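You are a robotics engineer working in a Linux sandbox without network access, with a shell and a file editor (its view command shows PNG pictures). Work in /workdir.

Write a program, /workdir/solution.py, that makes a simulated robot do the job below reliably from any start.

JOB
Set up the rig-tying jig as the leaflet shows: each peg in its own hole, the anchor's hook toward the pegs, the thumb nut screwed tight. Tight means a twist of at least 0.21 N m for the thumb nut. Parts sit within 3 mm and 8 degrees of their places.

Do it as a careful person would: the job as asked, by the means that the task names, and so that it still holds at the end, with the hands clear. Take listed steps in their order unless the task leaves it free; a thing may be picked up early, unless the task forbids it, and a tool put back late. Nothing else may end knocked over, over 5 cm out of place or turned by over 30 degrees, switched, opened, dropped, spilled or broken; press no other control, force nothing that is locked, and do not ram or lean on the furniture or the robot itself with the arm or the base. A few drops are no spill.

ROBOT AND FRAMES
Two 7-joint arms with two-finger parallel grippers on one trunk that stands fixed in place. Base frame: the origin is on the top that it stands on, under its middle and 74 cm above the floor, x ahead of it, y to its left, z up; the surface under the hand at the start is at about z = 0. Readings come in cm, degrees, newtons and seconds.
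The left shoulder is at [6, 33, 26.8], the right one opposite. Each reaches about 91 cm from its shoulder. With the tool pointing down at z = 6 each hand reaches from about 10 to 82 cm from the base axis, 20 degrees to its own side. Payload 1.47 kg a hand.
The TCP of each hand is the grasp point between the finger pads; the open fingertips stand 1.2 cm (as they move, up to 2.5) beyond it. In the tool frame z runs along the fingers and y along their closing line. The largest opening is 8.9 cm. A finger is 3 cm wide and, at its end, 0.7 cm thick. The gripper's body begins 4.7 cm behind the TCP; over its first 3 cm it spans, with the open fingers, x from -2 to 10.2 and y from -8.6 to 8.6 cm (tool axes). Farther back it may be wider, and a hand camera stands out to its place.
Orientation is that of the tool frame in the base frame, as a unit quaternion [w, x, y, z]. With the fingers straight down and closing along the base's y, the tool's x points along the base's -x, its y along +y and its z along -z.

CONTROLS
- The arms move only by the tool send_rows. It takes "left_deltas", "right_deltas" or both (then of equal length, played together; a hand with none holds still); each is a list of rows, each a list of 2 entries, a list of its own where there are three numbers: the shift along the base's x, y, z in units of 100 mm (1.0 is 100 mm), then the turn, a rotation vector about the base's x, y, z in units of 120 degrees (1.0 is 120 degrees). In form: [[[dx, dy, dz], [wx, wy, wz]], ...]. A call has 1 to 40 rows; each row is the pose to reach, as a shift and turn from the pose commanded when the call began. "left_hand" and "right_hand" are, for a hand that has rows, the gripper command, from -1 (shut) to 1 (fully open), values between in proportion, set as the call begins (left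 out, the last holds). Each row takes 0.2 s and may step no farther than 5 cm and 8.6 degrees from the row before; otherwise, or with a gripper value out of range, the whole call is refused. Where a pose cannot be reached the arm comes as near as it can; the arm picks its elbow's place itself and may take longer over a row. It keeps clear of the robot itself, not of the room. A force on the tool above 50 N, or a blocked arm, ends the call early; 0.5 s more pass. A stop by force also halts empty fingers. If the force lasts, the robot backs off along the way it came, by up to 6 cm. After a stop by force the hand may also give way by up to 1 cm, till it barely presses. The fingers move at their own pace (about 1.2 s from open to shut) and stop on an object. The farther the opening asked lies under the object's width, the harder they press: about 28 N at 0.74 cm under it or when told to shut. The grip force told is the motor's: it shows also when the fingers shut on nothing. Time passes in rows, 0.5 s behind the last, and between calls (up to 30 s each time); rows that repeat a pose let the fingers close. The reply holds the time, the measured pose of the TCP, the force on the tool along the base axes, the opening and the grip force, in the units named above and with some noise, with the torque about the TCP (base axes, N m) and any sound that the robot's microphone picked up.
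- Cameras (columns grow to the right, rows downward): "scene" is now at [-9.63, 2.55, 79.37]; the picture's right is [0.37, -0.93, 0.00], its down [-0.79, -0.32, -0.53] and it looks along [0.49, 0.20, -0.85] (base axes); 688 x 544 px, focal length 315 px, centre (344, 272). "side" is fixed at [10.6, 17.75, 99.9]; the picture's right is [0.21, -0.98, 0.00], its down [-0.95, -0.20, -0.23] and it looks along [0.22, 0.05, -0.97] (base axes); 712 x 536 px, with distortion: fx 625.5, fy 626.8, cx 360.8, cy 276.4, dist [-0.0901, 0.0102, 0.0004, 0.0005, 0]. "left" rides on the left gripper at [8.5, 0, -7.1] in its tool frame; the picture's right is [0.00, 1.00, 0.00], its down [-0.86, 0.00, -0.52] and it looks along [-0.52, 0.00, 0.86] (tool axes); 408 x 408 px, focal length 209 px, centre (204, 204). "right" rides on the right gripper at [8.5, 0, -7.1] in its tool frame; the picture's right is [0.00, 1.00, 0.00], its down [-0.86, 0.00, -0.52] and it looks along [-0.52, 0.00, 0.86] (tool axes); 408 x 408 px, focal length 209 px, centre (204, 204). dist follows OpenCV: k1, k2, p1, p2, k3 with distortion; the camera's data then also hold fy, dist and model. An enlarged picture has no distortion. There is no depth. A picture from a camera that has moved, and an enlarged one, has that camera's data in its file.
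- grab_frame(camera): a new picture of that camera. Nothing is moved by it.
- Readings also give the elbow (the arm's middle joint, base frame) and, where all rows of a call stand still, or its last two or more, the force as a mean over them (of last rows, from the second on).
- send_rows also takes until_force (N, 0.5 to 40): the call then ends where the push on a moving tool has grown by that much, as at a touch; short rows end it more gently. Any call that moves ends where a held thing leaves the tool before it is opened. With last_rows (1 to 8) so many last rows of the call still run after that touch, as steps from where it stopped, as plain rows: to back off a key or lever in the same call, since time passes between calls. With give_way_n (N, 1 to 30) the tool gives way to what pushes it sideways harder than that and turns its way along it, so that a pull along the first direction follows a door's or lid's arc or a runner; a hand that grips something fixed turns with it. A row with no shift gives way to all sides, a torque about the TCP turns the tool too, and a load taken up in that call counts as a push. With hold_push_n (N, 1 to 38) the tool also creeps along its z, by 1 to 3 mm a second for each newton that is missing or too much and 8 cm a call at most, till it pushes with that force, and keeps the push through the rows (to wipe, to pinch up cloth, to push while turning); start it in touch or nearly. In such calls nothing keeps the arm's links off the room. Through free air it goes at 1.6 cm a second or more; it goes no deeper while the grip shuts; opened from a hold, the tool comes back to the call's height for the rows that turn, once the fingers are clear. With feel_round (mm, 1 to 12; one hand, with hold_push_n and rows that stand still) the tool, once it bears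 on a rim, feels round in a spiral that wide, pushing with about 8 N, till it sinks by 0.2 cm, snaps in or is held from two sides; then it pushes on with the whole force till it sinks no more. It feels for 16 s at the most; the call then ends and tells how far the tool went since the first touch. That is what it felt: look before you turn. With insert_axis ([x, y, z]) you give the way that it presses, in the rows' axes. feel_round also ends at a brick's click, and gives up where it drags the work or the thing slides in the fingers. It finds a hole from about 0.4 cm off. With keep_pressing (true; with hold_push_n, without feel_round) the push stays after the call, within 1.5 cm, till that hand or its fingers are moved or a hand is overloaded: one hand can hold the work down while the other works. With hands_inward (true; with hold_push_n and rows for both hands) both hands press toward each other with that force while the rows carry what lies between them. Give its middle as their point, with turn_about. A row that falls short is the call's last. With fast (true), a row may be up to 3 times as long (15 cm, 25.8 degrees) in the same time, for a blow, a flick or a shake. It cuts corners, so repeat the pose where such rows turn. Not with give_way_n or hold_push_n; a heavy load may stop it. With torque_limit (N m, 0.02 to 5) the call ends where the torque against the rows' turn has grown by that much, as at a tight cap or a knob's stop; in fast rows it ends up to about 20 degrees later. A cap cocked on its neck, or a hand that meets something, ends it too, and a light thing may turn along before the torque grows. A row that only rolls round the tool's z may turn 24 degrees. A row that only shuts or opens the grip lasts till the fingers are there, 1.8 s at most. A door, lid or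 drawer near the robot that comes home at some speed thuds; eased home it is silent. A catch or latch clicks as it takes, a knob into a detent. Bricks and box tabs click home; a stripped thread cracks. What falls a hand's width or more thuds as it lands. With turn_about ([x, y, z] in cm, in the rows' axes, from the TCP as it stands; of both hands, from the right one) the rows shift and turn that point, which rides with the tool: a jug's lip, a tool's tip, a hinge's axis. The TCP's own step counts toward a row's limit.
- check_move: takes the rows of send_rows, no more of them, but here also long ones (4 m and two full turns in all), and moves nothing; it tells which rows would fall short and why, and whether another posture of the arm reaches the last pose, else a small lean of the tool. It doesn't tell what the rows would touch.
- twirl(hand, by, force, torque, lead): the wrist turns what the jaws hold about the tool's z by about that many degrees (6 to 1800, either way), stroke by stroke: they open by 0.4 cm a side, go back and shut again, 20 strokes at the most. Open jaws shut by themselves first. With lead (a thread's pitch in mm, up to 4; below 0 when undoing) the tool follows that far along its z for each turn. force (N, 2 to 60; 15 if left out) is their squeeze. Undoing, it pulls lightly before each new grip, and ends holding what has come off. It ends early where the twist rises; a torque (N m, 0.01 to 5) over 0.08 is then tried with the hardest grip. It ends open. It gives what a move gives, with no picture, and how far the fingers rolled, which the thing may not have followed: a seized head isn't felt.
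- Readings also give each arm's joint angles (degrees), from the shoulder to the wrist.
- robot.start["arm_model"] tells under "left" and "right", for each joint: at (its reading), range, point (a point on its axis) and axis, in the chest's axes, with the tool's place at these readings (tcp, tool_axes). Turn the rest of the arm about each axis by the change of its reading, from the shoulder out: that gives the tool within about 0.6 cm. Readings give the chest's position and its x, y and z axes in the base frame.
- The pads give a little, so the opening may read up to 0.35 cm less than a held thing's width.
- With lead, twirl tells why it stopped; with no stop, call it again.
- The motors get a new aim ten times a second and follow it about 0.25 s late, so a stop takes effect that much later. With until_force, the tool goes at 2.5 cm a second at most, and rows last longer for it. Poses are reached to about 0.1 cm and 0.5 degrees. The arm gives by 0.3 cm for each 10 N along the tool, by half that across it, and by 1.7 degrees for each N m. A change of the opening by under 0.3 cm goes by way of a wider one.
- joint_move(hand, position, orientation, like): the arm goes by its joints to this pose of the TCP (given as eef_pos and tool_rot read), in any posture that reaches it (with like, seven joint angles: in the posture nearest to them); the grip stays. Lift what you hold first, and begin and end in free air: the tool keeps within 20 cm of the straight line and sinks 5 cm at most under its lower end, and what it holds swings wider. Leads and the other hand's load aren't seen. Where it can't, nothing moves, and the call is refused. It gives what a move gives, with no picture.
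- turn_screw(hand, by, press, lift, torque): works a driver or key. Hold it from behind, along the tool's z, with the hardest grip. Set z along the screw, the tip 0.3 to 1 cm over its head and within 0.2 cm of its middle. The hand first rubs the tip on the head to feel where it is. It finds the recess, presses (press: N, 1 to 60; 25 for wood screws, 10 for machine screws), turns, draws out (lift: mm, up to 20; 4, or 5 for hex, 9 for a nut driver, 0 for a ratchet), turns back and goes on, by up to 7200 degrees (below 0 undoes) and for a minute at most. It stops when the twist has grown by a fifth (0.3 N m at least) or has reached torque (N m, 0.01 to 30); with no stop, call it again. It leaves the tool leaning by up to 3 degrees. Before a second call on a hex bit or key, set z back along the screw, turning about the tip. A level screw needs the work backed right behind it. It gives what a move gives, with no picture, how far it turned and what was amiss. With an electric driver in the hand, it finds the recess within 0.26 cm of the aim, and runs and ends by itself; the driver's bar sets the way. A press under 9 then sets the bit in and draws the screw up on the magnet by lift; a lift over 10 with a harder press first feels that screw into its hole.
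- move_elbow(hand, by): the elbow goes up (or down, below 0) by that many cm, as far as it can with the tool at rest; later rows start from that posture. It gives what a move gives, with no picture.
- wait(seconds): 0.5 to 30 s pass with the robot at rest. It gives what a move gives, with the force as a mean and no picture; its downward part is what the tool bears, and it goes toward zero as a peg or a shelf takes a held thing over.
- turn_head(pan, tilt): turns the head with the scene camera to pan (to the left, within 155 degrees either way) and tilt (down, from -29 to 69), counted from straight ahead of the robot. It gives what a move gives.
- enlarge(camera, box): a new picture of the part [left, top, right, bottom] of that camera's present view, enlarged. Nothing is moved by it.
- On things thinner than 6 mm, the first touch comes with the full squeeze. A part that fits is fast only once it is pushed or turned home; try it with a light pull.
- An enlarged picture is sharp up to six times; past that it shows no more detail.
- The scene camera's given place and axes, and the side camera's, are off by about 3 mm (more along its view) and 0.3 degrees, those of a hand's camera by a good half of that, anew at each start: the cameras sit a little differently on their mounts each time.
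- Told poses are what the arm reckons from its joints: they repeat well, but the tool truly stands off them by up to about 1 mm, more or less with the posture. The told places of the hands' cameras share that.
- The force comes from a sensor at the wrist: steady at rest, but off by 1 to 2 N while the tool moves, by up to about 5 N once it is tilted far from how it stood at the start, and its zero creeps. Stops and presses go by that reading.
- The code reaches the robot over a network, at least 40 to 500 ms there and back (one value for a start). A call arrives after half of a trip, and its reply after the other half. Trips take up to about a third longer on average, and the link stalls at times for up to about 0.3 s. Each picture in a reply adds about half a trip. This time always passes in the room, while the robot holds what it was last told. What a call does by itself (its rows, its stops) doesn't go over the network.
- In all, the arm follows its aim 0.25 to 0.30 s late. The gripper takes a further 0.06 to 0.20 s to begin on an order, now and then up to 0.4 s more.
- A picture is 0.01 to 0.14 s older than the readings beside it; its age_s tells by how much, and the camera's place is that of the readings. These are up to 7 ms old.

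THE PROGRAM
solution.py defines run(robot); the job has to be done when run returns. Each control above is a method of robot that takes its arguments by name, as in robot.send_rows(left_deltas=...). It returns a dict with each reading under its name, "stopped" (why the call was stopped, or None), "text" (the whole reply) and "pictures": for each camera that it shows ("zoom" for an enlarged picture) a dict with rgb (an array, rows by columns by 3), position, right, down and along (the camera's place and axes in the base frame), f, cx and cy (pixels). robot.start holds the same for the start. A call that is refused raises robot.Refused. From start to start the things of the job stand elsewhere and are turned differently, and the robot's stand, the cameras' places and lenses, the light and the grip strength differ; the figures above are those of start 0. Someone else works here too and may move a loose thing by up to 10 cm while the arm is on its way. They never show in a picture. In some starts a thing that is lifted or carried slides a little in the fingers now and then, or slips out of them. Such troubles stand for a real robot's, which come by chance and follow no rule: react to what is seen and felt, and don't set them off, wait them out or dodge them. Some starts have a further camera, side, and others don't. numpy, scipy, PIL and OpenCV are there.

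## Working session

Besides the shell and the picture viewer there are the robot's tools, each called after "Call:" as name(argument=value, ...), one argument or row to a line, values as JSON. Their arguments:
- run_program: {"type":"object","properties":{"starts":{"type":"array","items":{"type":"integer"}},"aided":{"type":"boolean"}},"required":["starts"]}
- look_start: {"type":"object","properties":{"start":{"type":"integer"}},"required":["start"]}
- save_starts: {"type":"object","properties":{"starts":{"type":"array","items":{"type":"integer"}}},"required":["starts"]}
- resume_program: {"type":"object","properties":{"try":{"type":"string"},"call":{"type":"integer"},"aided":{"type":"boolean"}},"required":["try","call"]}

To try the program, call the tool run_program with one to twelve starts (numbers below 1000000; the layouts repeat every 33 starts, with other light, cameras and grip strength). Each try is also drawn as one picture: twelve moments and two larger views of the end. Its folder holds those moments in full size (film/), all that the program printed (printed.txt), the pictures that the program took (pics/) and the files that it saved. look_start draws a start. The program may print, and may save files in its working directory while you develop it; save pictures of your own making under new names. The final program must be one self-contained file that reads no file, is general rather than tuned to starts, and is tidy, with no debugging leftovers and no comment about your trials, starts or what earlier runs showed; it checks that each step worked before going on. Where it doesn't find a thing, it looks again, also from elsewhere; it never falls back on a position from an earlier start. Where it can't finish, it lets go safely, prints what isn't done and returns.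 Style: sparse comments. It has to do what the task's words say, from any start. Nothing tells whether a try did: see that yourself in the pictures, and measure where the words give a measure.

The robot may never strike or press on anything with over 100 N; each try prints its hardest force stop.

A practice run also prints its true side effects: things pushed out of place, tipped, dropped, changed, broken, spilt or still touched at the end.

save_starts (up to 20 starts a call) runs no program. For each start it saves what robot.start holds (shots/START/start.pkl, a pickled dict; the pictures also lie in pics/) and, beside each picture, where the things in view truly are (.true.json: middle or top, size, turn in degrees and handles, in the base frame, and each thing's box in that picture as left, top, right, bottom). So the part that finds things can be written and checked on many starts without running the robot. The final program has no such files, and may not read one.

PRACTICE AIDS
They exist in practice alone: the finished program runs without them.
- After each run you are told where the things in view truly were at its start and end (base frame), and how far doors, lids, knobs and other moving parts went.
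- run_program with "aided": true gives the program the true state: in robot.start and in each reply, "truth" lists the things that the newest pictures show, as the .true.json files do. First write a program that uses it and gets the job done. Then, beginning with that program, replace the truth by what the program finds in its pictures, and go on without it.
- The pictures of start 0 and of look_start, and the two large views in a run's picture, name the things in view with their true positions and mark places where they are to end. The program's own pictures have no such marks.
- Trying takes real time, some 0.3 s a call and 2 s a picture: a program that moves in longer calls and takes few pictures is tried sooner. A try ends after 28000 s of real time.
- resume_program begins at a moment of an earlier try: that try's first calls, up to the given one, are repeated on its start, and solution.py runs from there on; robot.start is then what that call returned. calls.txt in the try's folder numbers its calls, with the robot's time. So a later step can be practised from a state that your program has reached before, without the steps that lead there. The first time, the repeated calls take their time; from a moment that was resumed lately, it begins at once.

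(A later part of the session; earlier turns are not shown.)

```bash
cd /workdir && cat src/a_base.py src/b_arm.py src/c_kit.py
```

```text
"""Sets up the rig-tying jig after its leaflet. Lengths in cm, angles in degrees, poses as 4x4 matrices."""
import copy
import heapq
import itertools
from collections import Counter
from contextlib import suppress
from functools import cache, cached_property
from types import SimpleNamespace

import cv2
import numpy as np
from numpy.lib.stride_tricks import sliding_window_view
from scipy.sparse import csr_matrix
from scipy.spatial.transform import Rotation

X, Y, Z = np.eye(3)
HANDS = ("left", "right")


class Trouble(Exception):
    """A step did not work out; it may be tried again."""


class Impasse(Trouble):
    """A move can't be made that way."""


# ---------------------------------------------------------------- geometry

def unit(v):
    return v / np.maximum(np.linalg.norm(v, axis=-1, keepdims=True), 1e-12)


def shift(x=0.0, y=0.0, z=0.0):
    pose = np.eye(4)
    pose[:3, 3] = x, y, z
    return pose


def turn(axis, angle, about=(0.0, 0.0, 0.0)):
    """Turn(s) about a line; angle may be an array."""
    a = np.radians(np.asarray(angle, float))[..., None, None]
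    k = np.cross(np.eye(3), axis)
    rot = np.eye(3) + np.sin(a) * k + (1 - np.cos(a)) * (k @ k)
    pose = np.zeros(rot.shape[:-2] + (4, 4))
    pose[..., :3, :3], pose[..., :3, 3], pose[..., 3, 3] = rot, about - rot @ about, 1
    return pose


def frame(point, z, x):
    """The pose at point with this z axis and its x axis as near to x as can be."""
    z = unit(np.asarray(z, float))
    y = unit(np.cross(z, x))
    pose = np.eye(4)
    pose[:3] = np.column_stack([np.cross(y, z), y, z, point])
    return pose


def nudge(pose, step, about):
    """Shifts a pose by step[:3] and turns it about a point by the vector step[3:] (radians)."""
    move = np.eye(4)
    move[:3, :3] = Rotation.from_rotvec(step[3:6]).as_matrix()
    move[:3, 3] = about - move[:3, :3] @ about + step[:3]
    return move @ pose


def carry(pose, points):
    return np.asarray(points) @ np.swapaxes(pose[..., :3, :3], -1, -2) + (
        pose[..., None, :3, 3] if np.ndim(points) > 1 else pose[..., :3, 3])


def inverse(pose):
    return np.linalg.inv(pose)


def angle_between(a, b):
    return np.degrees(np.arccos(np.clip(np.sum(unit(a) * unit(b), -1), -1, 1)))


def turn_between(a, b):
    return Rotation.from_matrix(b[:3, :3] @ a[:3, :3].T).as_rotvec(degrees=True)


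def apart(a, b):
    """Distance and angle between two poses."""
    return np.array([np.linalg.norm(a[:3, 3] - b[:3, 3]), np.linalg.norm(turn_between(a, b))])


def heading(v):
    return np.degrees(np.arctan2(v[..., 1], v[..., 0]))


def wrap(angle, period=360.0):
    return (angle + period / 2) % period - period / 2


def balls(start, end, radius, count):
    return np.column_stack([np.linspace(start, end, count), np.full(count, radius)])


DOWN = turn(Y, 180)


def box(size, middle, paint=None):
    return SimpleNamespace(pose=shift(*middle), half=np.array(size) / 2, round=False, paint=paint)


def rod(radius, start, end, paint=None):
    """A cylinder between two points, or between two heights on the z axis."""
    start, end = (np.array(p, float) if np.ndim(p) else p * Z for p in (start, end))
    half = np.array([radius, radius, np.linalg.norm(end - start) / 2])
    pose = frame((start + end) / 2, end - start, [1, 0.01, 0.01])
    return SimpleNamespace(pose=pose, half=half, round=True, paint=paint)


def moved(solids, pose):
    return [SimpleNamespace(**{**vars(solid), "pose": pose @ solid.pose}) for solid in solids]


def distance(solid, points):
    """Signed distance from a solid."""
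    local = (points - solid.pose[:3, 3]) @ solid.pose[:3, :3]
    if solid.round:
        out = np.stack([np.hypot(local[..., 0], local[..., 1]), np.abs(local[..., 2])], -1) - solid.half[1:]
    else:
        out = np.abs(local) - solid.half
    return np.linalg.norm(np.maximum(out, 0), axis=-1) + np.minimum(out.max(-1), 0)


def solid_gap(group, solids, enough=3.0):
    """Least gap between each set of balls (..., n, 4) and the solids, told up to enough."""
    flat = group.reshape(-1, 4)
    gap = np.full(len(flat), enough)
    for solid in solids:
        extent = np.abs(solid.pose[:3, :3]) @ solid.half + enough
        near = np.flatnonzero(flat[:, 2] - flat[:, 3] < solid.pose[2, 3] + extent[2])
        near = near[(np.abs(flat[near, :2] - solid.pose[:2, 3]) < extent[:2] + flat[near, 3:]).all(1)]
        gap[near] = np.minimum(gap[near], distance(solid, flat[near, :3]) - flat[near, 3])
    return gap.reshape(group.shape[:-1]).min(-1)


def hidden(points, eye, solids):
    """Which points lie in or behind a solid, seen from eye (one place, or one for each point)."""
    covered = np.zeros(points.shape[:-1], bool)
    for solid in solids:
        start = (points - solid.pose[:3, 3]) @ solid.pose[:3, :3]
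        way = (eye - points) @ solid.pose[:3, :3] + 1e-9
        half = solid.half - 0.02
        first, second = (-half - start) / way, (half - start) / way
        enter, leave = np.minimum(first, second), np.maximum(first, second)
        if solid.round:
            a = np.sum(way[..., :2] ** 2, -1)
            b = np.sum(way[..., :2] * start[..., :2], -1) / a
            root = np.sqrt(np.maximum(b * b - (np.sum(start[..., :2] ** 2, -1) - half[0] ** 2) / a, 0))
            enter[..., 0], leave[..., 0] = -b - root, -b + root
        covered |= np.maximum(enter.max(-1), 0) < np.minimum(leave.min(-1), 1)
    return covered


# ---------------------------------------------------------------- the robot's body

HOME = np.array([0.0, 0, 0, 90, 0, 90, 0])
# Balls (x, y, z, radius) round the right arm's links in the posture HOME, from its shoulder.
LINK_BALLS = (
    np.array([[0, 0, -26.8, 6.4], [0, 0, -23, 5.7], [0, 0, -19, 5.2], [0, 0, -15.5, 4.8], [0, 0, -12, 4.5]]),
    np.vstack([balls([0, -1, -8], [0, -2.5, 0], 4.8, 3), [[0, 2.5, 0, 4.8]]]),
    np.vstack([balls([0, 5, 0], [0, 8.5, 0], 4.9, 2), balls([0, 8.5, 4], [0, 8.5, 12], 4.7, 3),
               balls([0, 5, 12.5], [0, 0, 12.5], 4.8, 2), [[0, 0, 17, 4.7]]]),
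    np.vstack([balls([0.5, 0.5, 21.5], [5.2, 3, 29.3], 4.6, 3), [[5.2, -1.5, 29.3, 4.5]]]),
    np.vstack([balls([5.2, -6.5, 29.3], [13, -7, 37], 4.4, 3), balls([14.5, -3, 37], [16, 1.5, 37], 4.5, 2),
               [[22, 0, 37, 4.3]]]),
    np.vstack([balls([26, 0, 37], [29, 0, 37], 4.3, 2), balls([31, -5, 37], [39.5, -7, 37], 3.6, 3)]),
    np.vstack([[[39.5, -1, 37, 3.9], [43, 0, 37, 4.3]], balls([47.1, 0, 38.5], [47.1, 0, 32], 4.1, 3)]),
)
MAST = np.vstack([[[0, 0, 0, 5.2], [0, 0, 4, 4.5], [4, 0, 9, 3.2]], balls([-1, 0, 9], [-8, 0, 75], 3.0, 18)])
# The space round an arm's foot from which the robot keeps a hand.
POST = rod(7.7, (1.2, 0, -5), (1.2, 0, 40))
# Coarse balls round the hand, in the tool frame.
HAND_BALLS = np.vstack([
    [[0, 0, -16.5, 4.1], [8.9, 0, -8.2, 2.4], [5.5, 0, -10.5, 1.5], [-4.5, 0, -10, 2.7]],
    balls([0, -2, -12.5], [0, 2, -12.5], 3.8, 2), balls([0, -2.8, -7.8], [0, 2.8, -7.8], 3.6, 3),
    balls([0, -5.8, -5], [0, 5.8, -5], 1.7, 2), balls([0, -2.6, -2.5], [0, 2.6, -2.5], 2.0, 2),
    balls([0, -1.6, 0.9], [0, 1.6, 0.9], 1.9, 2)])
LENS = np.array([8.5, 0, -7.1])
FULL_OPENING = 8.9


def finger_tip(opening):
    """How far the fingertips stand beyond the TCP; the fingers swing on links 5.5 cm long."""
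    return np.sqrt(5.5 ** 2 - (opening / 2 - 0.85) ** 2) - 2.96


@cache
def hand_points(opening):
    """Fine balls round the hand at this opening, in the tool frame; the fingers' come first."""
    tip, inner = finger_tip(opening), opening / 2
    finger = [[x, inner + 0.35, tip - z, 0.35] for x in np.linspace(-1.25, 1.25, 5) for z in (0.35, 1, 1.8, 2.7, 3.6)]
    finger += [[x, inner + 0.9, tip - z, 0.45] for x in (-0.4, 0.4) for z in (1.2, 2, 3, 4)]
    finger += [[x, inner + 1.1, tip - 4.6, 0.7] for x in (-0.8, 0.8)]
    finger += [[0, inner + 1.1 + y, tip - 4.6 - z, 0.9] for y, z in ((1, 1), (2.2, 2), (3.3, 2.8))]
    finger = np.array(finger)
    body = [[x, y, -5.9, 1.2] for x in (-1.5, 1.5) for y in np.linspace(-4.2, 4.2, 5)]
    body += [[x, y, z, 0.5] for x, z in ((7.6, -7.9), (9.4, -7.2), (10.2, -8.6)) for y in (-0.9, 0.9)]
    body += [[-5.2, y, z, 0.5] for y in (-1.4, 1.4) for z in (-8.7, -11.4)]
    return np.vstack([finger, finger * [1, -1, 1, 1], body, HAND_BALLS[[0, 2, 4, 5, 6, 7, 8]]])


def ball_gap(a, b):
    """Least gap between the sets of balls a (..., n, 4) and b (..., m, 4)."""
    spans = np.linalg.norm(a[..., :, None, :3] - b[..., None, :, :3], axis=-1)
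    return (spans - a[..., :, None, 3] - b[..., None, :, 3]).min((-1, -2))


def carry_balls(pose, group):
    centres = carry(pose, group[:, :3])
    return np.concatenate([centres, np.broadcast_to(group[:, 3:], centres.shape[:-1] + (1,))], -1)


class Arm:
    """Kinematics and shape of one arm."""

    def __init__(self, start, hand):
        model = start["arm_model"][hand]
        self.range = np.array(model["range"])
        self.axis = unit(np.array(model["axis"]))
        self.point = np.array(model["point"]) + start["chest position"]
        tool = frame(np.add(model["tcp"], start["chest position"]), model["tool_axes"][2], model["tool_axes"][0])
        links = self.links(2 * HOME - model["at"])
        self.axis = np.array([link[:3, :3] @ a for link, a in zip(links, self.axis)])
        self.point = np.array([carry(link, p) for link, p in zip(links, self.point)])
        self.tool = links[7] @ tool
        self.shoulder = self.point[1]
        self.side = 1 if hand == "right" else -1
        self.shape = [group * [1, self.side, 1, 1] + np.append(self.shoulder, 0) for group in LINK_BALLS]
        self.shape.append(carry_balls(self.tool, HAND_BALLS))

    def links(self, joints):
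        chain = [np.broadcast_to(np.eye(4), np.shape(joints)[:-1] + (4, 4))]
        for i in range(7):
            chain.append(chain[-1] @ turn(self.axis[i], joints[..., i] - HOME[i], self.point[i]))
        return chain

    def pose(self, joints):
        return self.links(joints)[7] @ self.tool

    def body(self, joints):
        return [carry_balls(link, group) for link, group in zip(self.links(joints), self.shape)]

    def slack(self, joints):
        return np.minimum(joints - self.range[:, 0], self.range[:, 1] - joints).min(-1)

    def postures(self, pose, rolls=np.arange(-168.0, 169, 6)):
        """All joint angles that give this tool pose, at these angles of the last joint."""
        sixth = pose @ inverse(self.tool) @ turn(self.axis[6], -rolls, self.point[6])
        wrist = carry(sixth, self.point[5]) - self.shoulder
        upper, fore = (self.point[3] - self.shoulder)[::2], (self.point[5] - self.point[3])[::2]
        a, b = np.linalg.norm(upper), np.linalg.norm(fore)
        bend = (np.sum(wrist ** 2, -1) - a * a - b * b) / (2 * a * b)
        elbow = np.degrees(np.arccos(np.clip(bend, -1, 1)) - np.arccos(upper @ fore / a / b))
        fourth = turn(self.axis[3], elbow, self.point[3])
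        reach, along = unit(carry(fourth, self.point[5]) - self.shoulder), unit(wrist)
        forearm = fourth[:, :3, :3] @ X
        c = np.sum(forearm * reach, -1)
        normal = unit(forearm - c[:, None] * reach)
        hinge = sixth[:, :3, :3] @ Y
        lean = np.sum(hinge * along, -1)
        first = unit(hinge - lean[:, None] * along)
        swivel = -c * lean / np.sqrt(np.maximum((1 - c * c) * (1 - lean * lean), 1e-12))
        valid = (np.abs(bend) < 1) & (np.abs(swivel) < 1)
        second = np.sqrt(np.maximum(1 - swivel ** 2, 0))[:, None] * np.cross(along, first)
        unturned, found = np.stack([reach, normal, np.cross(reach, normal)], -2), []
        for way, flip in itertools.product((1, -1), repeat=2):
            n = swivel[:, None] * first + way * second
            third = np.stack([along, n, np.cross(along, n)], -1) @ unturned
            rest = np.swapaxes(third @ fourth[:, :3, :3], 1, 2) @ sixth[:, :3, :3]
            joints = np.degrees(np.column_stack([
                self.side * np.arctan2(flip * third[:, 1, 2], flip * third[:, 0, 2]),
                flip * np.arccos(np.clip(third[:, 2, 2], -1, 1)),
                self.side * np.arctan2(flip * third[:, 2, 1], -flip * third[:, 2, 0]), np.radians(elbow),
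                self.side * np.arctan2(rest[:, 2, 1], rest[:, 1, 1]), np.arctan2(rest[:, 0, 2], rest[:, 0, 0]),
                np.radians(rolls)])) + HOME * [1, 1, 1, 1, 1, 1, 0]
            joints[:, 5] = wrap(joints[:, 5])
            found.append(joints[valid & (self.slack(joints) > 0)])
        return np.vstack(found)

    def own_gap(self, body):
        trunk = np.concatenate(body[:3], -2)
        gaps = [ball_gap(np.concatenate(body[5:], -2), trunk), ball_gap(np.concatenate(body[6:], -2), body[3]),
                ball_gap(body[7], body[4]), ball_gap(np.concatenate(body[3:5], -2), np.concatenate(body[:2], -2)),
                ball_gap(body[7][..., 1:, :], body[5]) + 1.5, ball_gap(body[2][..., 2:, :], body[0]) + 1.5]
        return np.min(gaps, 0)


# ---------------------------------------------------------------- the kit

# The jig's frame lies on the table under the plate's middle; x runs from the anchor to the spindle.
MAT_TOP, PLATE_TOP, SPINDLE_TOP, TENON = 1.2, 3.2, 7.2, 1.2
ANCHOR_X, GUIDE_X, SPINDLE_X = -15.8, 9.6, 14.6
HOLES = [(x, y) for y in (2.8, -2.8) for x in -12.0 + 3.6 * np.arange(6)]
THREAD_LEAD, TIGHT = 1.25, 0.21
BOARD = box((68, 32, MAT_TOP), (0, 5, MAT_TOP / 2))
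PLATE = box((36, 11.6, PLATE_TOP - MAT_TOP), (0, 0, (PLATE_TOP + MAT_TOP) / 2))
SPINDLE = rod(0.4, (SPINDLE_X, 0, PLATE_TOP), (SPINDLE_X, 0, SPINDLE_TOP))
RACK = box((9.6, 15.1, 1.4), (-26.2, -0.5, 1.9))
STANDS = [rod(1.1, (7, 12, MAT_TOP), (7, 12, 2.1)), rod(1.5, (23.5, -5.5, MAT_TOP), (23.5, -5.5, 2.1))]
HOLDERS = [box((3.6, 3.6, 1.4), (x, 12, 1.9)) for x in (-15, -7)]
CLEATS = [box((24, 13.2, 0.6), (0, 0, 1.5)), box((37.6, 7, 0.6), (0, 0, 1.5))]
LEVELS = [box((400, 400, 10), (0, 0, -5)), BOARD, PLATE, RACK, *STANDS, *HOLDERS]
SPARE_PEG = rod(0.9, (-29, -0.5, 2.6), (-29, -0.5, 5.9))
LEAFLET = moved([box((47, 20, 34), (0, 10, 17))], shift(0, 22.9, 0) @ turn(X, -30))[0]
WALL = box((400, 10, 200), (0, 46, 100))
UPRIGHT, OVER = np.eye(4), turn(Y, 180)
ON_BACK, ON_HOOK, ON_SIDES = turn(Y, -90), turn(Y, 58), [turn(X, 90), turn(X, -90)]


def rims(solid, spacing):
    """Points along a solid's sharp edges, each with its piece of edge as a vector."""
    if solid.round:
        count = int(np.clip(2 * np.pi * solid.half[0] / spacing, 12, 48)) // 4 * 4
        ring = turn(Z, np.arange(count) * 360 / count)[:, :3]
        points = np.vstack([(ring[..., 0] + end * Z) * solid.half for end in (-1, 1)])
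        pieces = np.vstack([ring[..., 1]] * 2) * 2 * np.pi * solid.half[0] / count
    else:
        points, pieces = [], []
        for axis, a, b in itertools.product(range(3), (-1, 1), (-1, 1)):
            count = int(np.clip(2 * solid.half[axis] / spacing, 2, 60))
            points += [np.roll([t, a, b], axis) * solid.half for t in (np.arange(count) + 0.5) * 2 / count - 1]
            pieces += [np.eye(3)[axis] * 2 * solid.half[axis] / count] * count
    return carry(solid.pose, points), np.array(pieces) @ solid.pose[:3, :3].T


def skin(solid, spacing=0.35):
    """Points spread over a solid's surface, each with its piece of surface as a normal vector."""
    counts = np.ceil(2 * solid.half / spacing).astype(int)
    cell = 2 * solid.half / counts
    lines = [(np.arange(count) + 0.5) * step - half for count, step, half in zip(counts, cell, solid.half)]
    points, normals = [], []
    for axis, side in itertools.product([2] if solid.round else range(3), (-1, 1)):
        face = np.array(list(itertools.product(*[[side * solid.half[i]] if i == axis else lines[i] for i in range(3)])))
        face = face[np.hypot(face[:, 0], face[:, 1]) < (solid.half[0] - 0.04 if solid.round else np.inf)]
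        points.append(face)
        normals.append(np.tile(side * np.eye(3)[axis] * cell.prod() / cell[axis], (len(face), 1)))
    if solid.round:
        ring = turn(Z, np.linspace(0, 360, 3 * counts[0], endpoint=False))[:, :3, 0]
        points += [ring * solid.half + z * Z for z in lines[2]]
        normals += [ring * 2 * np.pi * solid.half[0] / len(ring) * cell[2]] * counts[2]
    return carry(solid.pose, np.vstack(points)), np.vstack(normals) @ solid.pose[:3, :3].T


class Shape:
    """The edges and painted faces of a set of solids; a later solid paints over an earlier one."""

    def __init__(self, solids, spacing=0.25):
        self.solids = solids
        self.edge, pieces = map(np.vstack, zip(*[rims(solid, spacing) for solid in solids]))
        self.height = self.edge[:, 2].max()
        self.middle = Z * self.height / 2
        self.radius = np.linalg.norm(self.edge - self.middle, axis=1).max()
        cores = []
        for solid in solids:
            count = int(np.round(2 * solid.half[2] / spacing)) * solid.round
            for share, side in itertools.product((np.arange(count) + 0.5) * 2 / max(count, 1) - 1, (-1, 1)):
                way = solid.pose[:3, 2] * solid.half[2]
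                cores.append([*(solid.pose[:3, 3] + share * way), *(2 * way / count), side * solid.half[0]])
        self.cores = np.array(cores).reshape(-1, 7)
        self.pieces = np.vstack([pieces, self.cores[:, 3:6]])
        self.faces = {}
        for i, solid in enumerate(solids):
            if solid.paint:
                face = np.hstack(skin(solid))
                for later in solids[i + 1:]:
                    face = face[distance(later, face[:, :3]) > 0.01]
                self.faces[solid.paint] = np.vstack([self.faces.get(solid.paint, face[:0]), face])

    def outline(self, poses, view, cover=()):
        """Edge points in the shape's frame, their pixels, the edges' normals there and their visible lengths."""
        eye = carry(inverse(poses), view.eye)[..., None, :]
        core, along, radius = self.cores[:, :3], unit(self.cores[:, 3:6]), self.cores[:, 6:]
        across = np.cross(along, eye - core)
        lean = np.clip(radius / np.maximum(np.linalg.norm(across, axis=-1, keepdims=True), 1e-6), -1, 1)
        flank = core + radius * (unit(across) * np.sqrt(1 - lean ** 2) + np.cross(unit(across), along) * lean)
        points = np.concatenate([np.broadcast_to(self.edge, flank.shape[:-2] + self.edge.shape), flank], -2)
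        placed = carry(poses, points)
        pixels = view.pixels(placed)
        way = view.pixels(carry(poses, points + self.pieces)) - pixels
        shown = view.shows(pixels) & ~hidden(points, eye, self.solids) & ~hidden(placed, view.eye, cover)
        length = np.linalg.norm(way, axis=-1) / view.scale(placed) * shown
        return points, pixels, unit(way[..., ::-1] * [1, -1]), length

    def patches(self, paint, poses, view, cover=()):
        """Pixels of the faces with this paint, and their visible areas; metal shows its colour only from above."""
        spots, normals = self.faces[paint][:, :3], self.faces[paint][:, 3:]
        eye = carry(inverse(poses), view.eye)[..., None, :]
        placed = carry(poses, spots)
        pixels = view.pixels(placed)
        area = np.maximum(np.sum(normals * unit(eye - spots), -1), 0) * view.shows(pixels)
        area *= ~hidden(np.broadcast_to(spots, placed.shape), eye, self.solids) & ~hidden(placed, view.eye, cover)
        if paint in ("steel", "brass"):
            area *= np.where(poses[..., 2, :3] @ unit(normals).T > 0.5, 1, 0.3 * (paint == "brass"))
        return pixels, area * np.clip(25 / np.linalg.norm(normals, axis=1).sum(), 1.5, 7)


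class Kind(Shape):
    """A kind of part, its frame at its foot with z up as fitted. A pinch is a point, closing line, width and cost."""

    def __init__(self, name, solids, pinches, rests, turns=0, depth=1.0, squeeze=1.0):
        super().__init__(solids)
        self.name, self.rests, self.depth, self.squeeze = name, rests, depth, squeeze
        self.pinches = [(np.array(point, float), axis, width, cost) for point, axis, width, cost in pinches]
        self.round = turns == 0
        self.twins = turn(Z, np.arange(0, 360, 360 / (turns or 24)))
        self.flat = self.height < 0.4
        self.reversible = self.round and not any(rest is OVER for rest in rests)

    def lowest(self, poses):
        return (poses[..., 2, :3] @ self.edge.T).min(-1) + poses[..., 2, 3]

    def lean(self, pose):
        """How far a pose is tilted from those in which the part rests on a level."""
        up = np.array([np.hypot(*pose[2, :2]), 0, pose[2, 2]]) if self.round else pose[2, :3]
        return min(angle_between((rest @ self.twins)[:, 2, :3], up).min() for rest in self.rests)

    def nearest(self, pose, other):
        """Of the poses that look like this one, the nearest to another."""
        if self.reversible and pose[:3, 2] @ other[:3, 2] < 0:
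            pose = pose @ turn(Y, 180, self.middle)
        if self.round:
            return frame(pose[:3, 3], pose[:3, 2], np.cross(other[:3, 1], pose[:3, 2]) + 1e-6)
        return max(pose @ self.twins, key=lambda twin: np.sum(twin[:3, :3] * other[:3, :3]))


def peg(colour):
    solids = [rod(0.4, 0.15, 1.23, colour), rod(0.7, 1.23, 2.2, colour), rod(0.46, 2.38, 2.73, colour),
              rod(0.7, 2.94, 4.46, colour), rod(0.28, 0, 0.15)]
    pinches = [((0, 0, 3.7), Y, 1.4, 0), ((0, 0, 1.7), Y, 1.4, 2), ((0, 0, 2.23), Z, 4.5, 3), ((0, 0, 4.15), Y, 1.4, 4)]
    return Kind(f"{colour} peg", solids, pinches, [UPRIGHT, ON_BACK, OVER], depth=1.5)


def washer(name, radius, thickness, paint):
    solids = [rod(radius, 0, thickness, paint), rod(0.53, 0, thickness)]
    return Kind(name, solids, [((0, 0, thickness / 2), Y, 2 * radius, 0)], [UPRIGHT], depth=0.5, squeeze=0.45)


PEGS = {colour: peg(colour) for colour in ("red", "yellow", "blue")}
ANCHOR = Kind(
    "anchor",
    [box((1.35, 1.35, 1.24), (0, 0, 0.62)), box((1.96, 1.96, 3.04), (0, 0, 2.76), "steel"),
     rod(0.2, (1, 0, 2.55), (1.78, 0, 2.55), "brass"), rod(0.2, (1.78, 0, 2.57), (2.08, 0, 2.92), "brass"),
     rod(0.2, (2.1, 0, 2.92), (2.1, 0, 3.64), "brass")],
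    [((0, 0, 3.2), Y, 2.0, 0), ((0, 0, 1.9), Y, 2.0, 1.5), ((0.65, 0, 3.25), X, 3.3, 2), ((0, 0, 2.14), Z, 4.3, 3)],
    [UPRIGHT, ON_BACK, *ON_SIDES, OVER, ON_HOOK], turns=1, depth=1.2)
GUIDE = Kind(
    "guide",
    [box((0.97, 0.97, 1.22), (0, 0, 0.61), "black"), box((1.56, 1.56, 2.38), (0, 0, 2.41), "black"),
     rod(0.74, (-0.2, 0, 4.33), (0.2, 0, 4.33), "white"), rod(0.41, (-0.2, 0, 4.33), (0.2, 0, 4.33))],
    [((0, 0, z), axis, 1.6, cost) for z, cost in ((2.8, 0), (2.0, 1.5)) for axis in (X, Y)],
    [UPRIGHT, ON_BACK, ON_SIDES[0]], turns=2, depth=0.8)
FELT = washer("felt pad", 2.0, 0.3, "red")
DISC = washer("brake disc", 1.6, 0.2, "steel")
SPOOL = Kind(
    "spool",
    [rod(2.7, 0, 0.2, "black"), rod(2.55, 0.2, 2.0), rod(2.7, 2.0, 2.2, "black"), rod(2.2, 0, 2.2, "green"),
     rod(0.9, 0, 2.2, "black"), rod(0.55, 0, 2.2)],
    [((0, 0, 1.1), Y, 5.4, 0), ((0, 0, 1.1), Z, 2.2, 3)], [UPRIGHT, ON_BACK], depth=1.2)
NUT = Kind(
    "thumb nut", [rod(0.7, 0, 0.5), rod(1.48, 0.5, 1.5, "brass"), rod(0.43, 0, 1.5)],
    [((0, 0, 1.0), Y, 3.0, 0), ((0, 0, 1.25), Y, 3.0, 1), ((0, 0, 0.75), Y, 3.0, 1), ((0, 0, 0.75), Z, 1.5, 3)],
    [UPRIGHT, ON_BACK, OVER], depth=0.8)
JIG = Shape([PLATE, SPINDLE, box((1.47, 1.47, 0.2), (ANCHOR_X, 0, PLATE_TOP - 0.1)),
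             box((1.07, 1.07, 0.2), (GUIDE_X, 0, PLATE_TOP - 0.1)),
             *[rod(0.43, (x, y, PLATE_TOP - 0.1), (x, y, PLATE_TOP)) for x, y in HOLES]])


def seats(pegs):
    """The steps in the leaflet's order: what goes where, and at what height its foot meets the jig."""
    sunk = PLATE_TOP - TENON
    steps = [(ANCHOR, ANCHOR_X, 0, sunk), (GUIDE, GUIDE_X, 0, sunk)]
    steps += [(PEGS[colour], x, y, sunk) for (x, y), colour in sorted(pegs.items())]
    height = PLATE_TOP
    for kind in (FELT, SPOOL, DISC, NUT):
        steps.append((kind, SPINDLE_X, 0, height))
        height += kind.height
    return [SimpleNamespace(kind=kind, pose=shift(x, y, z), entry=PLATE_TOP if z == sunk else SPINDLE_TOP,
                            filled=False, tried=False, tight=kind is not NUT, misses=0) for kind, x, y, z in steps]


def where(part):
    return carry(part.pose, part.kind.middle)


class Bench:
    """Where the jig and the parts are believed to be."""

    def __init__(self):
        self.jig = None
        self.seats = []
        self.loose = []

    def missing(self, kind, least=0.0):
        """How many parts of a kind are neither fitted nor found with at least this score."""
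        return (sum(seat.kind is kind and not seat.filled for seat in self.seats)
                - sum(part.kind is kind and part.score > least for part in self.loose))

    def fitted(self):
        return [SimpleNamespace(kind=seat.kind, pose=self.jig @ seat.pose) for seat in self.seats if seat.filled]

    def forget(self, part):
        self.loose = [other for other in self.loose if other is not part]

    def supports(self, margin=0.0):
        solids = moved(LEVELS + CLEATS, self.jig)
        for solid in solids:
            solid.half = solid.half + [margin, margin, 0]
        return solids

    def things(self, but=None):
        solids = moved([SPINDLE, SPARE_PEG, LEAFLET], self.jig)
        for part in self.loose + self.fitted():
            if part is not but:
                solids += moved([solid for solid in part.kind.solids if solid.half.max() > 0.3], part.pose)
        return solids

    def room(self):
        """What an arm on its way keeps clear of."""
        low = box((400, 400, 20), (0, 0, SPINDLE_TOP + 0.3 - 10))
        if self.jig is None:
            return [low, box((40, 400, 28), (66, 0, 14))]
        return [low] + moved([LEAFLET, WALL], self.jig)

    def height(self, points):
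        """Height of the surface under these points."""
        local = carry(inverse(self.jig), points)
        height = np.zeros(local.shape[:-1])
        for solid in LEVELS[1:]:
            level = np.concatenate([local[..., :2], np.full_like(local[..., :1], solid.pose[2, 3])], -1)
            height = np.maximum(height, (distance(solid, level) < 0) * (solid.pose[2, 3] + solid.half[2]))
        return height

    def within(self, points):
        """Which points lie where a loose part may be."""
        x, y, _ = carry(inverse(self.jig), points).T
        return (np.abs(x) < 64) & (y > -38) & (y < np.where(np.abs(x) < 25, 23.5, 41))
```

```bash
cd /workdir && cat src/d_rig.py src/f_plan.py
```

```text
# ---------------------------------------------------------------- moving

PARKED = np.array([70.0, -15, -160, 105, 0, 60, 0])
EASY = np.array([40.0, 0, 0, 100, 0, 75, 0])
TRAVEL_HEIGHT, ROOMY = 9.2, 3.8
NO_LOAD = np.zeros((0, 4))


class Rig:
    """The robot with its newest readings; one hand works while the other is parked."""

    def __init__(self, robot, bench):
        self.robot, self.bench, self.now = robot, bench, robot.start
        self.arms = {hand: Arm(robot.start, hand) for hand in HANDS}
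        self.parked = {hand: np.vstack(arm.body(PARKED)) for hand, arm in self.arms.items()}
        self.posts = [rod(5.8, -5, 14)] + [moved([POST], shift(*arm.shoulder[:2]))[0] for arm in self.arms.values()]
        self.load = {hand: NO_LOAD for hand in HANDS}
        self.refused = {hand: [] for hand in HANDS}
        self.chance = np.random.default_rng(0)

    def call(self, name, **arguments):
        try:
            reply = getattr(self.robot, name)(**arguments)
        except self.robot.Refused as refusal:
            raise Impasse(f"{name} was refused ({refusal})") from None
        if "left_eef_pos" in reply:
            self.now = reply
        if "left the tool" in (reply.get("stopped") or ""):
            raise Trouble("a part slipped out of the fingers")
        return reply

    def pose(self, hand):
        pose = shift(*self.now[f"{hand}_eef_pos"])
        pose[:3, :3] = Rotation.from_quat(np.roll(self.now[f"{hand}_tool_rot"], -1)).as_matrix()
        return pose

    def joints(self, hand):
        return np.array(self.now[f"{hand}_joint angles"], float)

    def opening(self, hand):
        return self.now[f"{hand}_grip_width"]

    def squeezing(self, hand):
        return self.now[f"{hand}_finger_force"] > 2.5

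    def rows(self, hand, pose, step):
        here = self.pose(hand)
        way, spin = pose[:3, 3] - here[:3, 3], turn_between(here, pose)
        count = int(min(max(np.linalg.norm(way) / step, np.linalg.norm(spin) / 5) + 1, 38))
        return np.linspace(0, [way / 10, spin / 120], count + 1)[1:].tolist()

    def can_slide(self, hand, pose, *further):
        rows = self.rows(hand, pose, 2.0) + [self.rows(hand, later, 2.0)[-1] for later in further]
        return "short" not in self.call("check_move", **{f"{hand}_deltas": rows})["text"]

    def slide(self, hand, pose, step=2.0, **options):
        """Moves the tool in a straight line; tells whether it got there."""
        rows = self.rows(hand, pose, step)
        reply = self.call("send_rows", **{f"{hand}_deltas": rows + rows[-1:]}, **options)
        return not reply["stopped"] and np.linalg.norm(self.pose(hand)[:3, 3] - pose[:3, 3]) < 0.3

    def settle(self, hand, pose, times):
        for _ in range(times):
            if (apart(self.pose(hand), pose) > [0.05, 0.5]).any():
                self.slide(hand, pose, step=0.2)

    def stay(self, hand, rows=2, **options):
        return self.call("send_rows", **{f"{hand}_deltas": [[[0, 0, 0], [0, 0, 0]]] * rows}, **options)

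    def set_opening(self, hand, width):
        self.stay(hand, 1, **{f"{hand}_hand": float(np.clip(2 * width / FULL_OPENING - 1, -1, 1))})

    def hover(self, hand, pose, load=None):
        """The pose above this one from which the hand may travel."""
        group = carry_balls(pose, np.vstack([HAND_BALLS, self.load[hand] if load is None else load]))
        return shift(z=max(TRAVEL_HEIGHT - (group[:, 2] - group[:, 3]).min(), 0)) @ pose

    def rise(self, hand):
        for ahead in (0.0, 1.0, 3.0):
            here = self.pose(hand)
            above = self.hover(hand, here)
            if above[2, 3] < here[2, 3] + 0.5 or self.slide(hand, shift(x=ahead) @ above):
                return
        raise Trouble(f"the {hand} hand could not be lifted")

    def robot_gap(self, hand, body, other):
        moving = np.concatenate(body[2:], -2)
        return np.min([self.arms[hand].own_gap(body), ball_gap(moving, other), ball_gap(moving, MAST) + 2.5], 0)

    def postures(self, hand, pose, near, least=0.3):
        """The usable joint angles for a pose, and their costs."""
        arm = self.arms[hand]
        found = arm.postures(pose)
        for refused in self.refused[hand]:
            found = found[np.abs(found - refused).max(1) > 20]
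        if len(found) == 0:
            return found, np.zeros(0)
        body = arm.body(found)
        gap = self.robot_gap(hand, body, self.parked[other_hand(hand)])
        clear = solid_gap(np.concatenate(body[2:7], -2), self.bench.room())
        cost = (np.abs(found - near) @ [3, 3, 3, 3, 2, 2, 1.5] + np.abs(found - EASY) @ [0, 0, 4, 0, 2, 0, 0]) / 1000
        cost += np.maximum(25 - arm.slack(found), 0) ** 2 / 150 + np.maximum(25 - found[:, 3], 0) / 10
        cost += 0.6 * np.maximum(5 - gap, 0) + 2.5 * np.maximum(2.5 - gap, 0) + 0.5 * np.maximum(3 - clear, 0)
        usable = (gap > least) & (clear > -1)
        return found[usable], cost[usable]

    def roomy_posture(self, hand, pose, near):
        found, cost = self.postures(hand, pose, near, least=ROOMY)
        return SimpleNamespace(joints=found[cost.argmin()], cost=cost.min()) if len(found) else None

    def gaps(self, hand, joints):
        """Gaps to the robot, to the things on the table and to what stands behind them, at each of these postures."""
        arm, other = self.arms[hand], other_hand(hand)
        body = arm.body(joints)
        moving = np.concatenate(body[2:] + [carry_balls(arm.pose(joints), self.load[hand])], -2)
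        low, *behind = self.bench.room()
        return np.stack([self.robot_gap(hand, body, np.vstack(self.arms[other].body(self.joints(other)))),
                         solid_gap(moving, [low]), solid_gap(moving, behind, 6.0)], -1)

    def route(self, hand, goal, direct):
        """Postures that lead to the goal by straight moves of the joints."""
        start, arm = self.joints(hand), self.arms[hand]
        needed = np.minimum(self.gaps(hand, np.array([start, goal])).min(0) - 0.4, [3.0, 0.8, 4.0])

        def free(a, b):
            return (self.gaps(hand, np.linspace(a, b, int(np.abs(a - b).max() / 6) + 3)) >= needed).all()

        if direct and free(start, goal):
            return [goal]
        for spread in (8, 15, 25, 40, 60):
            stops = start + self.chance.uniform(0.1, 0.9, (150, 1)) * (goal - start)
            stops += self.chance.normal(0, spread, (150, 7))
            stops = stops[(arm.slack(stops) > 8) & (self.gaps(hand, stops) > [3.5, 2.5, 5.0]).all(1)]
            stops = stops[np.argsort(np.linalg.norm(stops - start, axis=1) + np.linalg.norm(stops - goal, axis=1))][:25]
            firsts, lasts = [], []
            for stop in stops:
                first, last = free(start, stop), free(stop, goal)
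                if first and last:
                    return [stop, goal]
                firsts, lasts = firsts + [stop] * int(first), lasts + [stop] * int(last)
            for first, last in itertools.product(firsts[:5], lasts[:5]):
                if free(first, last):
                    return [first, last, goal]
        raise Impasse(f"no way was found for the {hand} arm")

    def swing(self, hand, joints, pose=None, halvings=5):
        """One straight move of the joints; in halves where the tool's path bends much or the whole is refused."""
        start = self.joints(hand)
        path = self.arms[hand].pose(np.linspace(start, joints, 9))
        points, pose = path[:, :3, 3], path[-1] if pose is None else pose
        bend = np.linalg.norm(points - np.linspace(points[0], points[-1], 9), axis=1).max()
        if not halvings or (bend < 14 and points[:, 2].min() > points[[0, -1], 2].min() - 3.5):
            try:
                reply = self.call("joint_move", hand=hand, position=pose[:3, 3].tolist(), like=joints.tolist(),
                                  orientation=np.roll(Rotation.from_matrix(pose[:3, :3]).as_quat(), 1).tolist())
                if np.linalg.norm(self.pose(hand)[:3, 3] - pose[:3, 3]) > 2:
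                    raise Trouble(f"the {hand} arm was held up ({reply['stopped']})")
                return
            except Impasse:
                if not halvings or np.abs(joints - start).max() < 10 or self.gaps(hand, joints)[0] < ROOMY:
                    raise
        self.swing(hand, (start + joints) / 2, None, halvings - 1)
        self.swing(hand, joints, pose, halvings - 1)

    def travel(self, hand, joints, pose=None):
        """Tells whether the arm got there; a posture to which no way is found is avoided from then on."""
        self.rise(hand)
        if self.opening(hand) > 3.7 and not self.squeezing(hand):
            self.set_opening(hand, 3.0)
        for attempt in range(3):
            try:
                *stops, goal = self.route(hand, joints, direct=attempt == 0)
                for stop in stops:
                    self.swing(hand, stop)
                self.swing(hand, goal, pose)
                return True
            except Impasse:
                if self.gaps(hand, self.joints(hand))[0] < 3.5 and self.pose(hand)[0, 3] < 35:
                    self.slide(hand, shift(3, 0, 1) @ self.pose(hand))
        self.refused[hand].append(joints)
        return False

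    def body(self):
        return np.vstack([MAST] + [group for hand, arm in self.arms.items() for group in arm.body(self.joints(hand))])

    def is_parked(self, hand):
        return np.abs(self.joints(hand) - PARKED).max() < 20

    def park(self, hand):
        if not (self.is_parked(hand) or self.travel(hand, PARKED) or self.travel(hand, PARKED)):
            raise Trouble(f"the {hand} arm could not be parked")

    def park_both(self):
        for hand in sorted(HANDS, key=lambda hand: self.pose(hand)[2, 3], reverse=True):
            self.park(hand)

    def go(self, hand, pose, joints):
        self.park(other_hand(hand))
        return self.travel(hand, joints, pose)


def other_hand(hand):
    return HANDS[1 - HANDS.index(hand)]


# ---------------------------------------------------------------- planning grips

STEEPEST = 66.0
SHUT = SimpleNamespace(width=0.0, opening=0.0)


def tilt_of(poses):
    return angle_between(poses[..., :3, 2], -Z)


def load_of(kind, grip):
    return np.append(carry(grip, kind.middle), kind.radius)[None]


def lowest_of(tools, width):
    """Height of the lowest point of the hand."""
    group = hand_points(width)
    return (tools[:, 2, :3] @ group[:, :3].T - group[:, 3]).min(1) + tools[:, 2, 3]


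@cache
def grips(kind):
    """Ways to hold a part: its pose in the tool frame, the width held, the opening to come with and a cost."""
    found = []
    depths = [depth for depth in (1.5, 1.2, 0.8, 0.5, 0.35, 0.15) if depth <= kind.depth and (depth > 0.3 or kind.flat)]
    for (point, axis, width, cost), sense in itertools.product(kind.pinches, (1, -1)):
        if sense < 0 and len(kind.twins) > 1 and not axis[2]:
            continue
        facing = -X if axis[2] else -Z
        for pitch in range(0, 360, 360 if kind.round and axis[2] else 180 if kind.flat else 15):
            pinch = turn(Y, pitch) @ inverse(frame(point, facing, np.cross(sense * axis, facing)))
            for aside, depth, play in itertools.product((0, 0.35, -0.35, 0.7, -0.7, 1, -1), depths, (1.6, 0.7)):
                inset = min(depth, 1.6 - abs(aside))
                weak = 1.5 * (1 - inset / kind.depth) + 0.5 * (1 / inset - 1 / kind.depth) + 0.4 * abs(aside)
                found.append(SimpleNamespace(pose=shift(aside, 0, finger_tip(width) - depth) @ pinch, aside=aside,
                                             width=width, opening=width + play, cost=cost + weak + 2.5 * (play < 1)))
    return found


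class Planner:
    """Chooses the hand, the grip and the way a part is set down."""

    def __init__(self, rig, bench):
        self.rig, self.bench = rig, bench
        self.shunned = []

    def hand_costs(self, part, tools, grip, placing, slack=0.0):
        """Cost of having the hand at these poses round the part; infinite where it would touch something."""
        tilt = tilt_of(tools)
        usable = (tilt < STEEPEST + 30 * slack) & (np.abs(tools[:, 2, 1]) < 0.5)
        cost = np.where(usable, tilt / 25 + 4 * np.abs(tools[:, 2, 1]), np.inf)
        if usable.any():
            shut, raised = hand_points(grip.width), shift(z=part.kind.flat * (0.7 if placing else 0.15))
            group = carry_balls(raised @ tools[usable], np.vstack([shut[:31], shut[38:69], hand_points(grip.opening)]))
            under = solid_gap(group, self.bench.supports(0.12), 0.5)
            beside = solid_gap(group, self.bench.things(part) + self.rig.posts, 1.5)
            tight = 1.5 * (1.5 - beside) ** 2 + 2 * np.maximum(0.25 - under, 0)
            cost[usable] += np.where((under > 0.06 - slack) & (beside > 0.22 - slack), tight, np.inf)
        return cost

    def is_clear(self, part, tool, grip, placing, slack=0.0):
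        return self.hand_costs(part, tool[None], grip, placing, slack + 0.07)[0] < np.inf

    def reach(self, hand, tool, load, near):
        """The posture above a tool pose from which the hand can go straight down to it."""
        if any(used == hand and (apart(pose, tool) < [2, 20]).all() for used, pose in self.shunned):
            return None
        above = self.rig.hover(hand, tool, load)
        low, low_cost = self.rig.postures(hand, tool, near)
        high, high_cost = self.rig.postures(hand, above, near) if len(low) else (low, low_cost)
        step = np.abs(high[:, None] - low).max(-1)
        cost = ((high_cost[:, None] + low_cost) / 2 + np.where(step < 40, step / 100, np.inf)).min(1, initial=np.inf)
        if cost.min(initial=np.inf) == np.inf:
            return None
        return SimpleNamespace(tool=tool, above=above, joints=high[cost.argmin()], cost=cost.min())

    def placing(self, hand, part, grip, goal, near, spare=0.0):
        """The best of a goal's poses for a part that is held so."""
        tools = goal.poses @ inverse(grip.pose)
        cost, best = np.full(len(tools), np.inf), None
        free = lowest_of(tools, grip.width) > goal.floor + spare
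        cost[free] = self.hand_costs(part, tools[free], grip, placing=True) + goal.costs[free]
        cost[free] += 6 * hidden(carry(tools[free], 2 * Z), carry(tools[free], LENS), self.bench.things(part))
        for tried, i in enumerate(np.argsort(cost)[:60]):
            if cost[i] >= (best.cost if best else np.inf) or (best and tried > 20):
                break
            way = self.reach(hand, tools[i], load_of(part.kind, grip.pose), near)
            if way and (not best or way.cost + cost[i] < best.cost):
                best = SimpleNamespace(**{**vars(way), "cost": way.cost + cost[i], "target": goal.poses[i]})
        return best

    def picking(self, part, goal, slack=0.0):
        """The best way to take a part so that it can be brought to the goal; cheap options are worked out first."""
        kind, rig, queue, options = part.kind, self.rig, [], []
        poses = (frame(part.pose[:3, 3], part.pose[:3, 2], [0.01, 0, 1]) if kind.round else part.pose) @ kind.twins
        order = np.argsort(goal.costs)
        samples = order[np.unique(goal.poses[order, 2].round(2), axis=0, return_index=True)[1]]
        for grip in grips(kind):
            tools, ends = poses @ inverse(grip.pose), goal.poses[samples] @ inverse(grip.pose)
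            tools = tools[(np.abs(tools[:, 2, 1]) < 0.5) & (tilt_of(tools) < STEEPEST)]
            free = (tilt_of(ends) < goal.steepest) & (np.abs(ends[:, 2, 1]) < 0.5)
            free &= lowest_of(ends, grip.width) > goal.floor + goal.spare
            if free.any() and len(tools) and not (grip.aside and goal.steepest < 10):
                least = (tilt_of(ends) / 25 + goal.costs[samples])[free].min()
                heapq.heappush(queue, (grip.cost + least + tilt_of(tools).min() / 25, len(options), "", 0))
                options.append((grip, tools, least, {}))
        best, failures = None, Counter()
        while queue and (not best or queue[0][0] < best.cost):
            price, number, hand, twin = heapq.heappop(queue)
            grip, tools, least, places = options[number]
            if not hand:
                prices = self.hand_costs(part, tools, grip, False, slack) + grip.cost + least
                for hand, twin in itertools.product(HANDS, np.flatnonzero(prices < np.inf)):
                    heapq.heappush(queue, (prices[twin] + rig.is_parked(hand), number, hand, twin))
                continue
            attitude = hand, *np.round(5 * tools[twin][:3, 1:3].ravel())
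            if failures[attitude] >= 6 or places.get(hand, True) is None:
                continue
            near = EASY if rig.is_parked(hand) else rig.joints(hand)
            way = self.reach(hand, tools[twin], load_of(kind, grip.pose), near)
            if not way or (best and price + way.cost > best.cost):
                failures[attitude] += 3 if way else 1
                continue
            if hand not in places:
                places[hand] = self.placing(hand, part, grip, goal, way.joints, goal.spare)
            if places[hand]:
                failures[attitude] += 3
                cost = price - least + way.cost + places[hand].cost
                if not best or cost < best.cost:
                    best = SimpleNamespace(**{**vars(way), "cost": cost}, hand=hand, grip=grip, goal=goal, slack=slack)
        return best

    def taking(self, part, seat):
        """A grip that serves the seat; else one that serves to set the part down, if need be with little room."""
        return (seat and self.picking(part, self.seating(seat)) or self.picking(part, self.stopover(part))
                or self.picking(part, self.stopover(part), slack=0.1))

    def free_spots(self, part):
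        """Open places on the mat that both hands reach."""
        grid = np.array(list(itertools.product(np.arange(-30.0, 31, 1.5), np.arange(-7.0, 18, 1.5), [MAT_TOP + 0.9])))
        spots = carry(self.bench.jig, grid)
        solids = self.bench.supports()[2:] + self.bench.things(part)
        room = np.min([distance(solid, spots) for solid in solids], 0)
        spans = np.array([np.linalg.norm(spots - arm.shoulder, axis=1) for arm in self.rig.arms.values()])
        merit = np.minimum(room, 7) - 0.3 * np.maximum(spans.max(0) - 66, 0) - 0.5 * np.maximum(38 - spans.min(0), 0)
        merit -= 0.01 * spans.max(0)
        chosen = []
        while len(chosen) < 3 and (room > part.kind.radius + 0.5).any():
            chosen.append(spots[np.where(room > part.kind.radius + 0.5, merit, -np.inf).argmax()])
            room[np.linalg.norm(spots - chosen[-1], axis=1) < 8] = 0
        return chosen

    def stopover(self, part):
        """The poses in which a part may be set down to be taken anew; those nearer to upright cost less."""
        kind, targets, costs = part.kind, [], []
        is_peg, spots = kind in PEGS.values(), self.free_spots(part)
        if not spots:
            raise Trouble("there is no free place on the mat")
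        for rest in [rest for rest in kind.rests if rest is not ON_HOOK]:
            turns = turn(Z, np.arange(0, 360, 20)) @ rest
            if rest is UPRIGHT or rest is OVER:
                cost = np.full(len(turns), 30.0 if rest is OVER else 4.0 * (is_peg and part.pose[2, 2] < 0.8))
            else:
                turns = np.vstack([turns, turns @ turn(Z, 180)]) if len(kind.twins) > 1 else turns
                cost = 2 * np.maximum(turns[:, :3, 2] @ self.bench.jig[:3, 1], 0)
                cost += 0 if is_peg else 10 if rest is ON_BACK else 13
            for spot, above in itertools.product(spots, (0, 0.25, 0.5)):
                poses = turns.copy()
                poses[:, :3, 3] = spot - poses[:, :3, :3] @ kind.middle
                poses[:, 2, 3] += MAT_TOP + above - kind.lowest(poses)
                targets.append(poses)
                costs.append(cost + 7 * above ** 2)
        return SimpleNamespace(poses=np.vstack(targets), costs=np.concatenate(costs), steepest=STEEPEST, seat=None,
                               floor=MAT_TOP + 0.06 - 0.6 * kind.flat, spare=0.0)

    def seating(self, seat):
        """Washers and the nut are put in with the hand straight down; so is a square tenon that would not go in."""
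        kind = seat.kind
        steepest = 5 if kind is NUT or kind.flat else 20 if seat.misses and not kind.round else STEEPEST
        return SimpleNamespace(poses=self.bench.jig @ seat.pose @ kind.twins, costs=np.zeros(len(kind.twins)),
                               steepest=steepest, seat=seat, floor=PLATE_TOP + 0.06 - 0.6 * kind.flat,
                               spare=0.0 if kind.flat else min(0.3 + 0.25 * seat.misses, 0.8))

    def ways_out(self, part):
        """Shifts that would bring a part more into the open, the best first."""
        bench, ways = self.bench, []
        rim, middle = carry(part.pose, part.kind.edge), where(part)
        walls = [solid for solid in bench.supports() if solid.pose[2, 3] + solid.half[2] > rim[:, 2].min() + 0.3]
        walls += bench.things(part)
        for angle, length in itertools.product(range(0, 360, 15), (2, 4, 6, 9, 14, 20, 27)):
            ahead = (bench.jig @ turn(Z, angle))[:3, 0]
            path = rim + np.linspace(0, length * ahead, length + 3)[:, None]
            gaps = np.min([distance(solid, path) for solid in walls], 0)
            from_robot = np.min([distance(post, path).mean(1) for post in self.rig.posts], 0)
            room = np.minimum(gaps, 3).mean(1) + np.minimum(from_robot / 2, 4)
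            level = np.ptp(bench.height(middle + np.linspace(0, (length + 1) * ahead, length + 3))) == 0
            if level and gaps.min() > min(gaps[0].min(), 0.2) - 0.3 and room[-1] > room[0] + 0.15:
                ways.append((0.2 * length - room[-1], *length * ahead))
        return [np.array(way[1:]) for way in sorted(ways)[:40]]

    def pushing(self, part):
        """A way to push a part into the open with the shut fingertips."""
        rim, rig = carry(part.pose, part.kind.edge), self.rig
        low, high = rim[:, 2].min(), rim[:, 2].max()
        yaws = turn(Z, np.arange(0, 360, 45))
        leans = [np.eye(4)] + [turn(axis, tilt) for axis in yaws[:, :3, 0] for tilt in (22, 45)]
        attitudes = np.vstack([lean @ yaws @ DOWN for lean in leans])
        heights = (0.08,) if part.kind.flat else (0.25, 0.7)
        for way, above, offset in itertools.product(self.ways_out(part), heights, (0, 0.5, -0.5)):
            ahead, aside = unit(way), np.cross(Z, unit(way))
            tools = turn(Z, heading(way)) @ attitudes
            tools[:, 2, 3] = low + above - lowest_of(tools, 0.0)
            group = carry_balls(tools, hand_points(0.0))
            front = np.where(group[..., 2] - group[..., 3] < high + 0.2, group[..., :3] @ ahead + group[..., 3], -99)
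            tools[:, :3, 3] += np.outer((rim @ ahead).min() - 0.4 - front.max(1), ahead)
            tools[:, :3, 3] += np.outer((where(part) - carry(tools, finger_tip(0.0) * Z)) @ aside + offset, aside)
            cost = 2 * np.abs(tools[:, :3, 0] @ ahead)
            steps = np.linspace(0, way, int(np.linalg.norm(way) / 2) + 3)
            for step in steps:
                free = cost < np.inf
                cost[free] += self.hand_costs(part, shift(*step) @ tools[free], SHUT, placing=False) / len(steps)
            plans = []
            for i, hand in itertools.product(np.argsort(cost)[:min(12, np.sum(cost < np.inf))], HANDS):
                plan = self.reach(hand, tools[i], NO_LOAD, EASY)
                if plan and len(rig.postures(hand, shift(*way) @ tools[i], plan.joints)[0]):
                    plans.append(SimpleNamespace(**{**vars(plan), "cost": plan.cost + cost[i]}, hand=hand, way=way))
            if plans:
                return min(plans, key=lambda plan: plan.cost)
        return None
```

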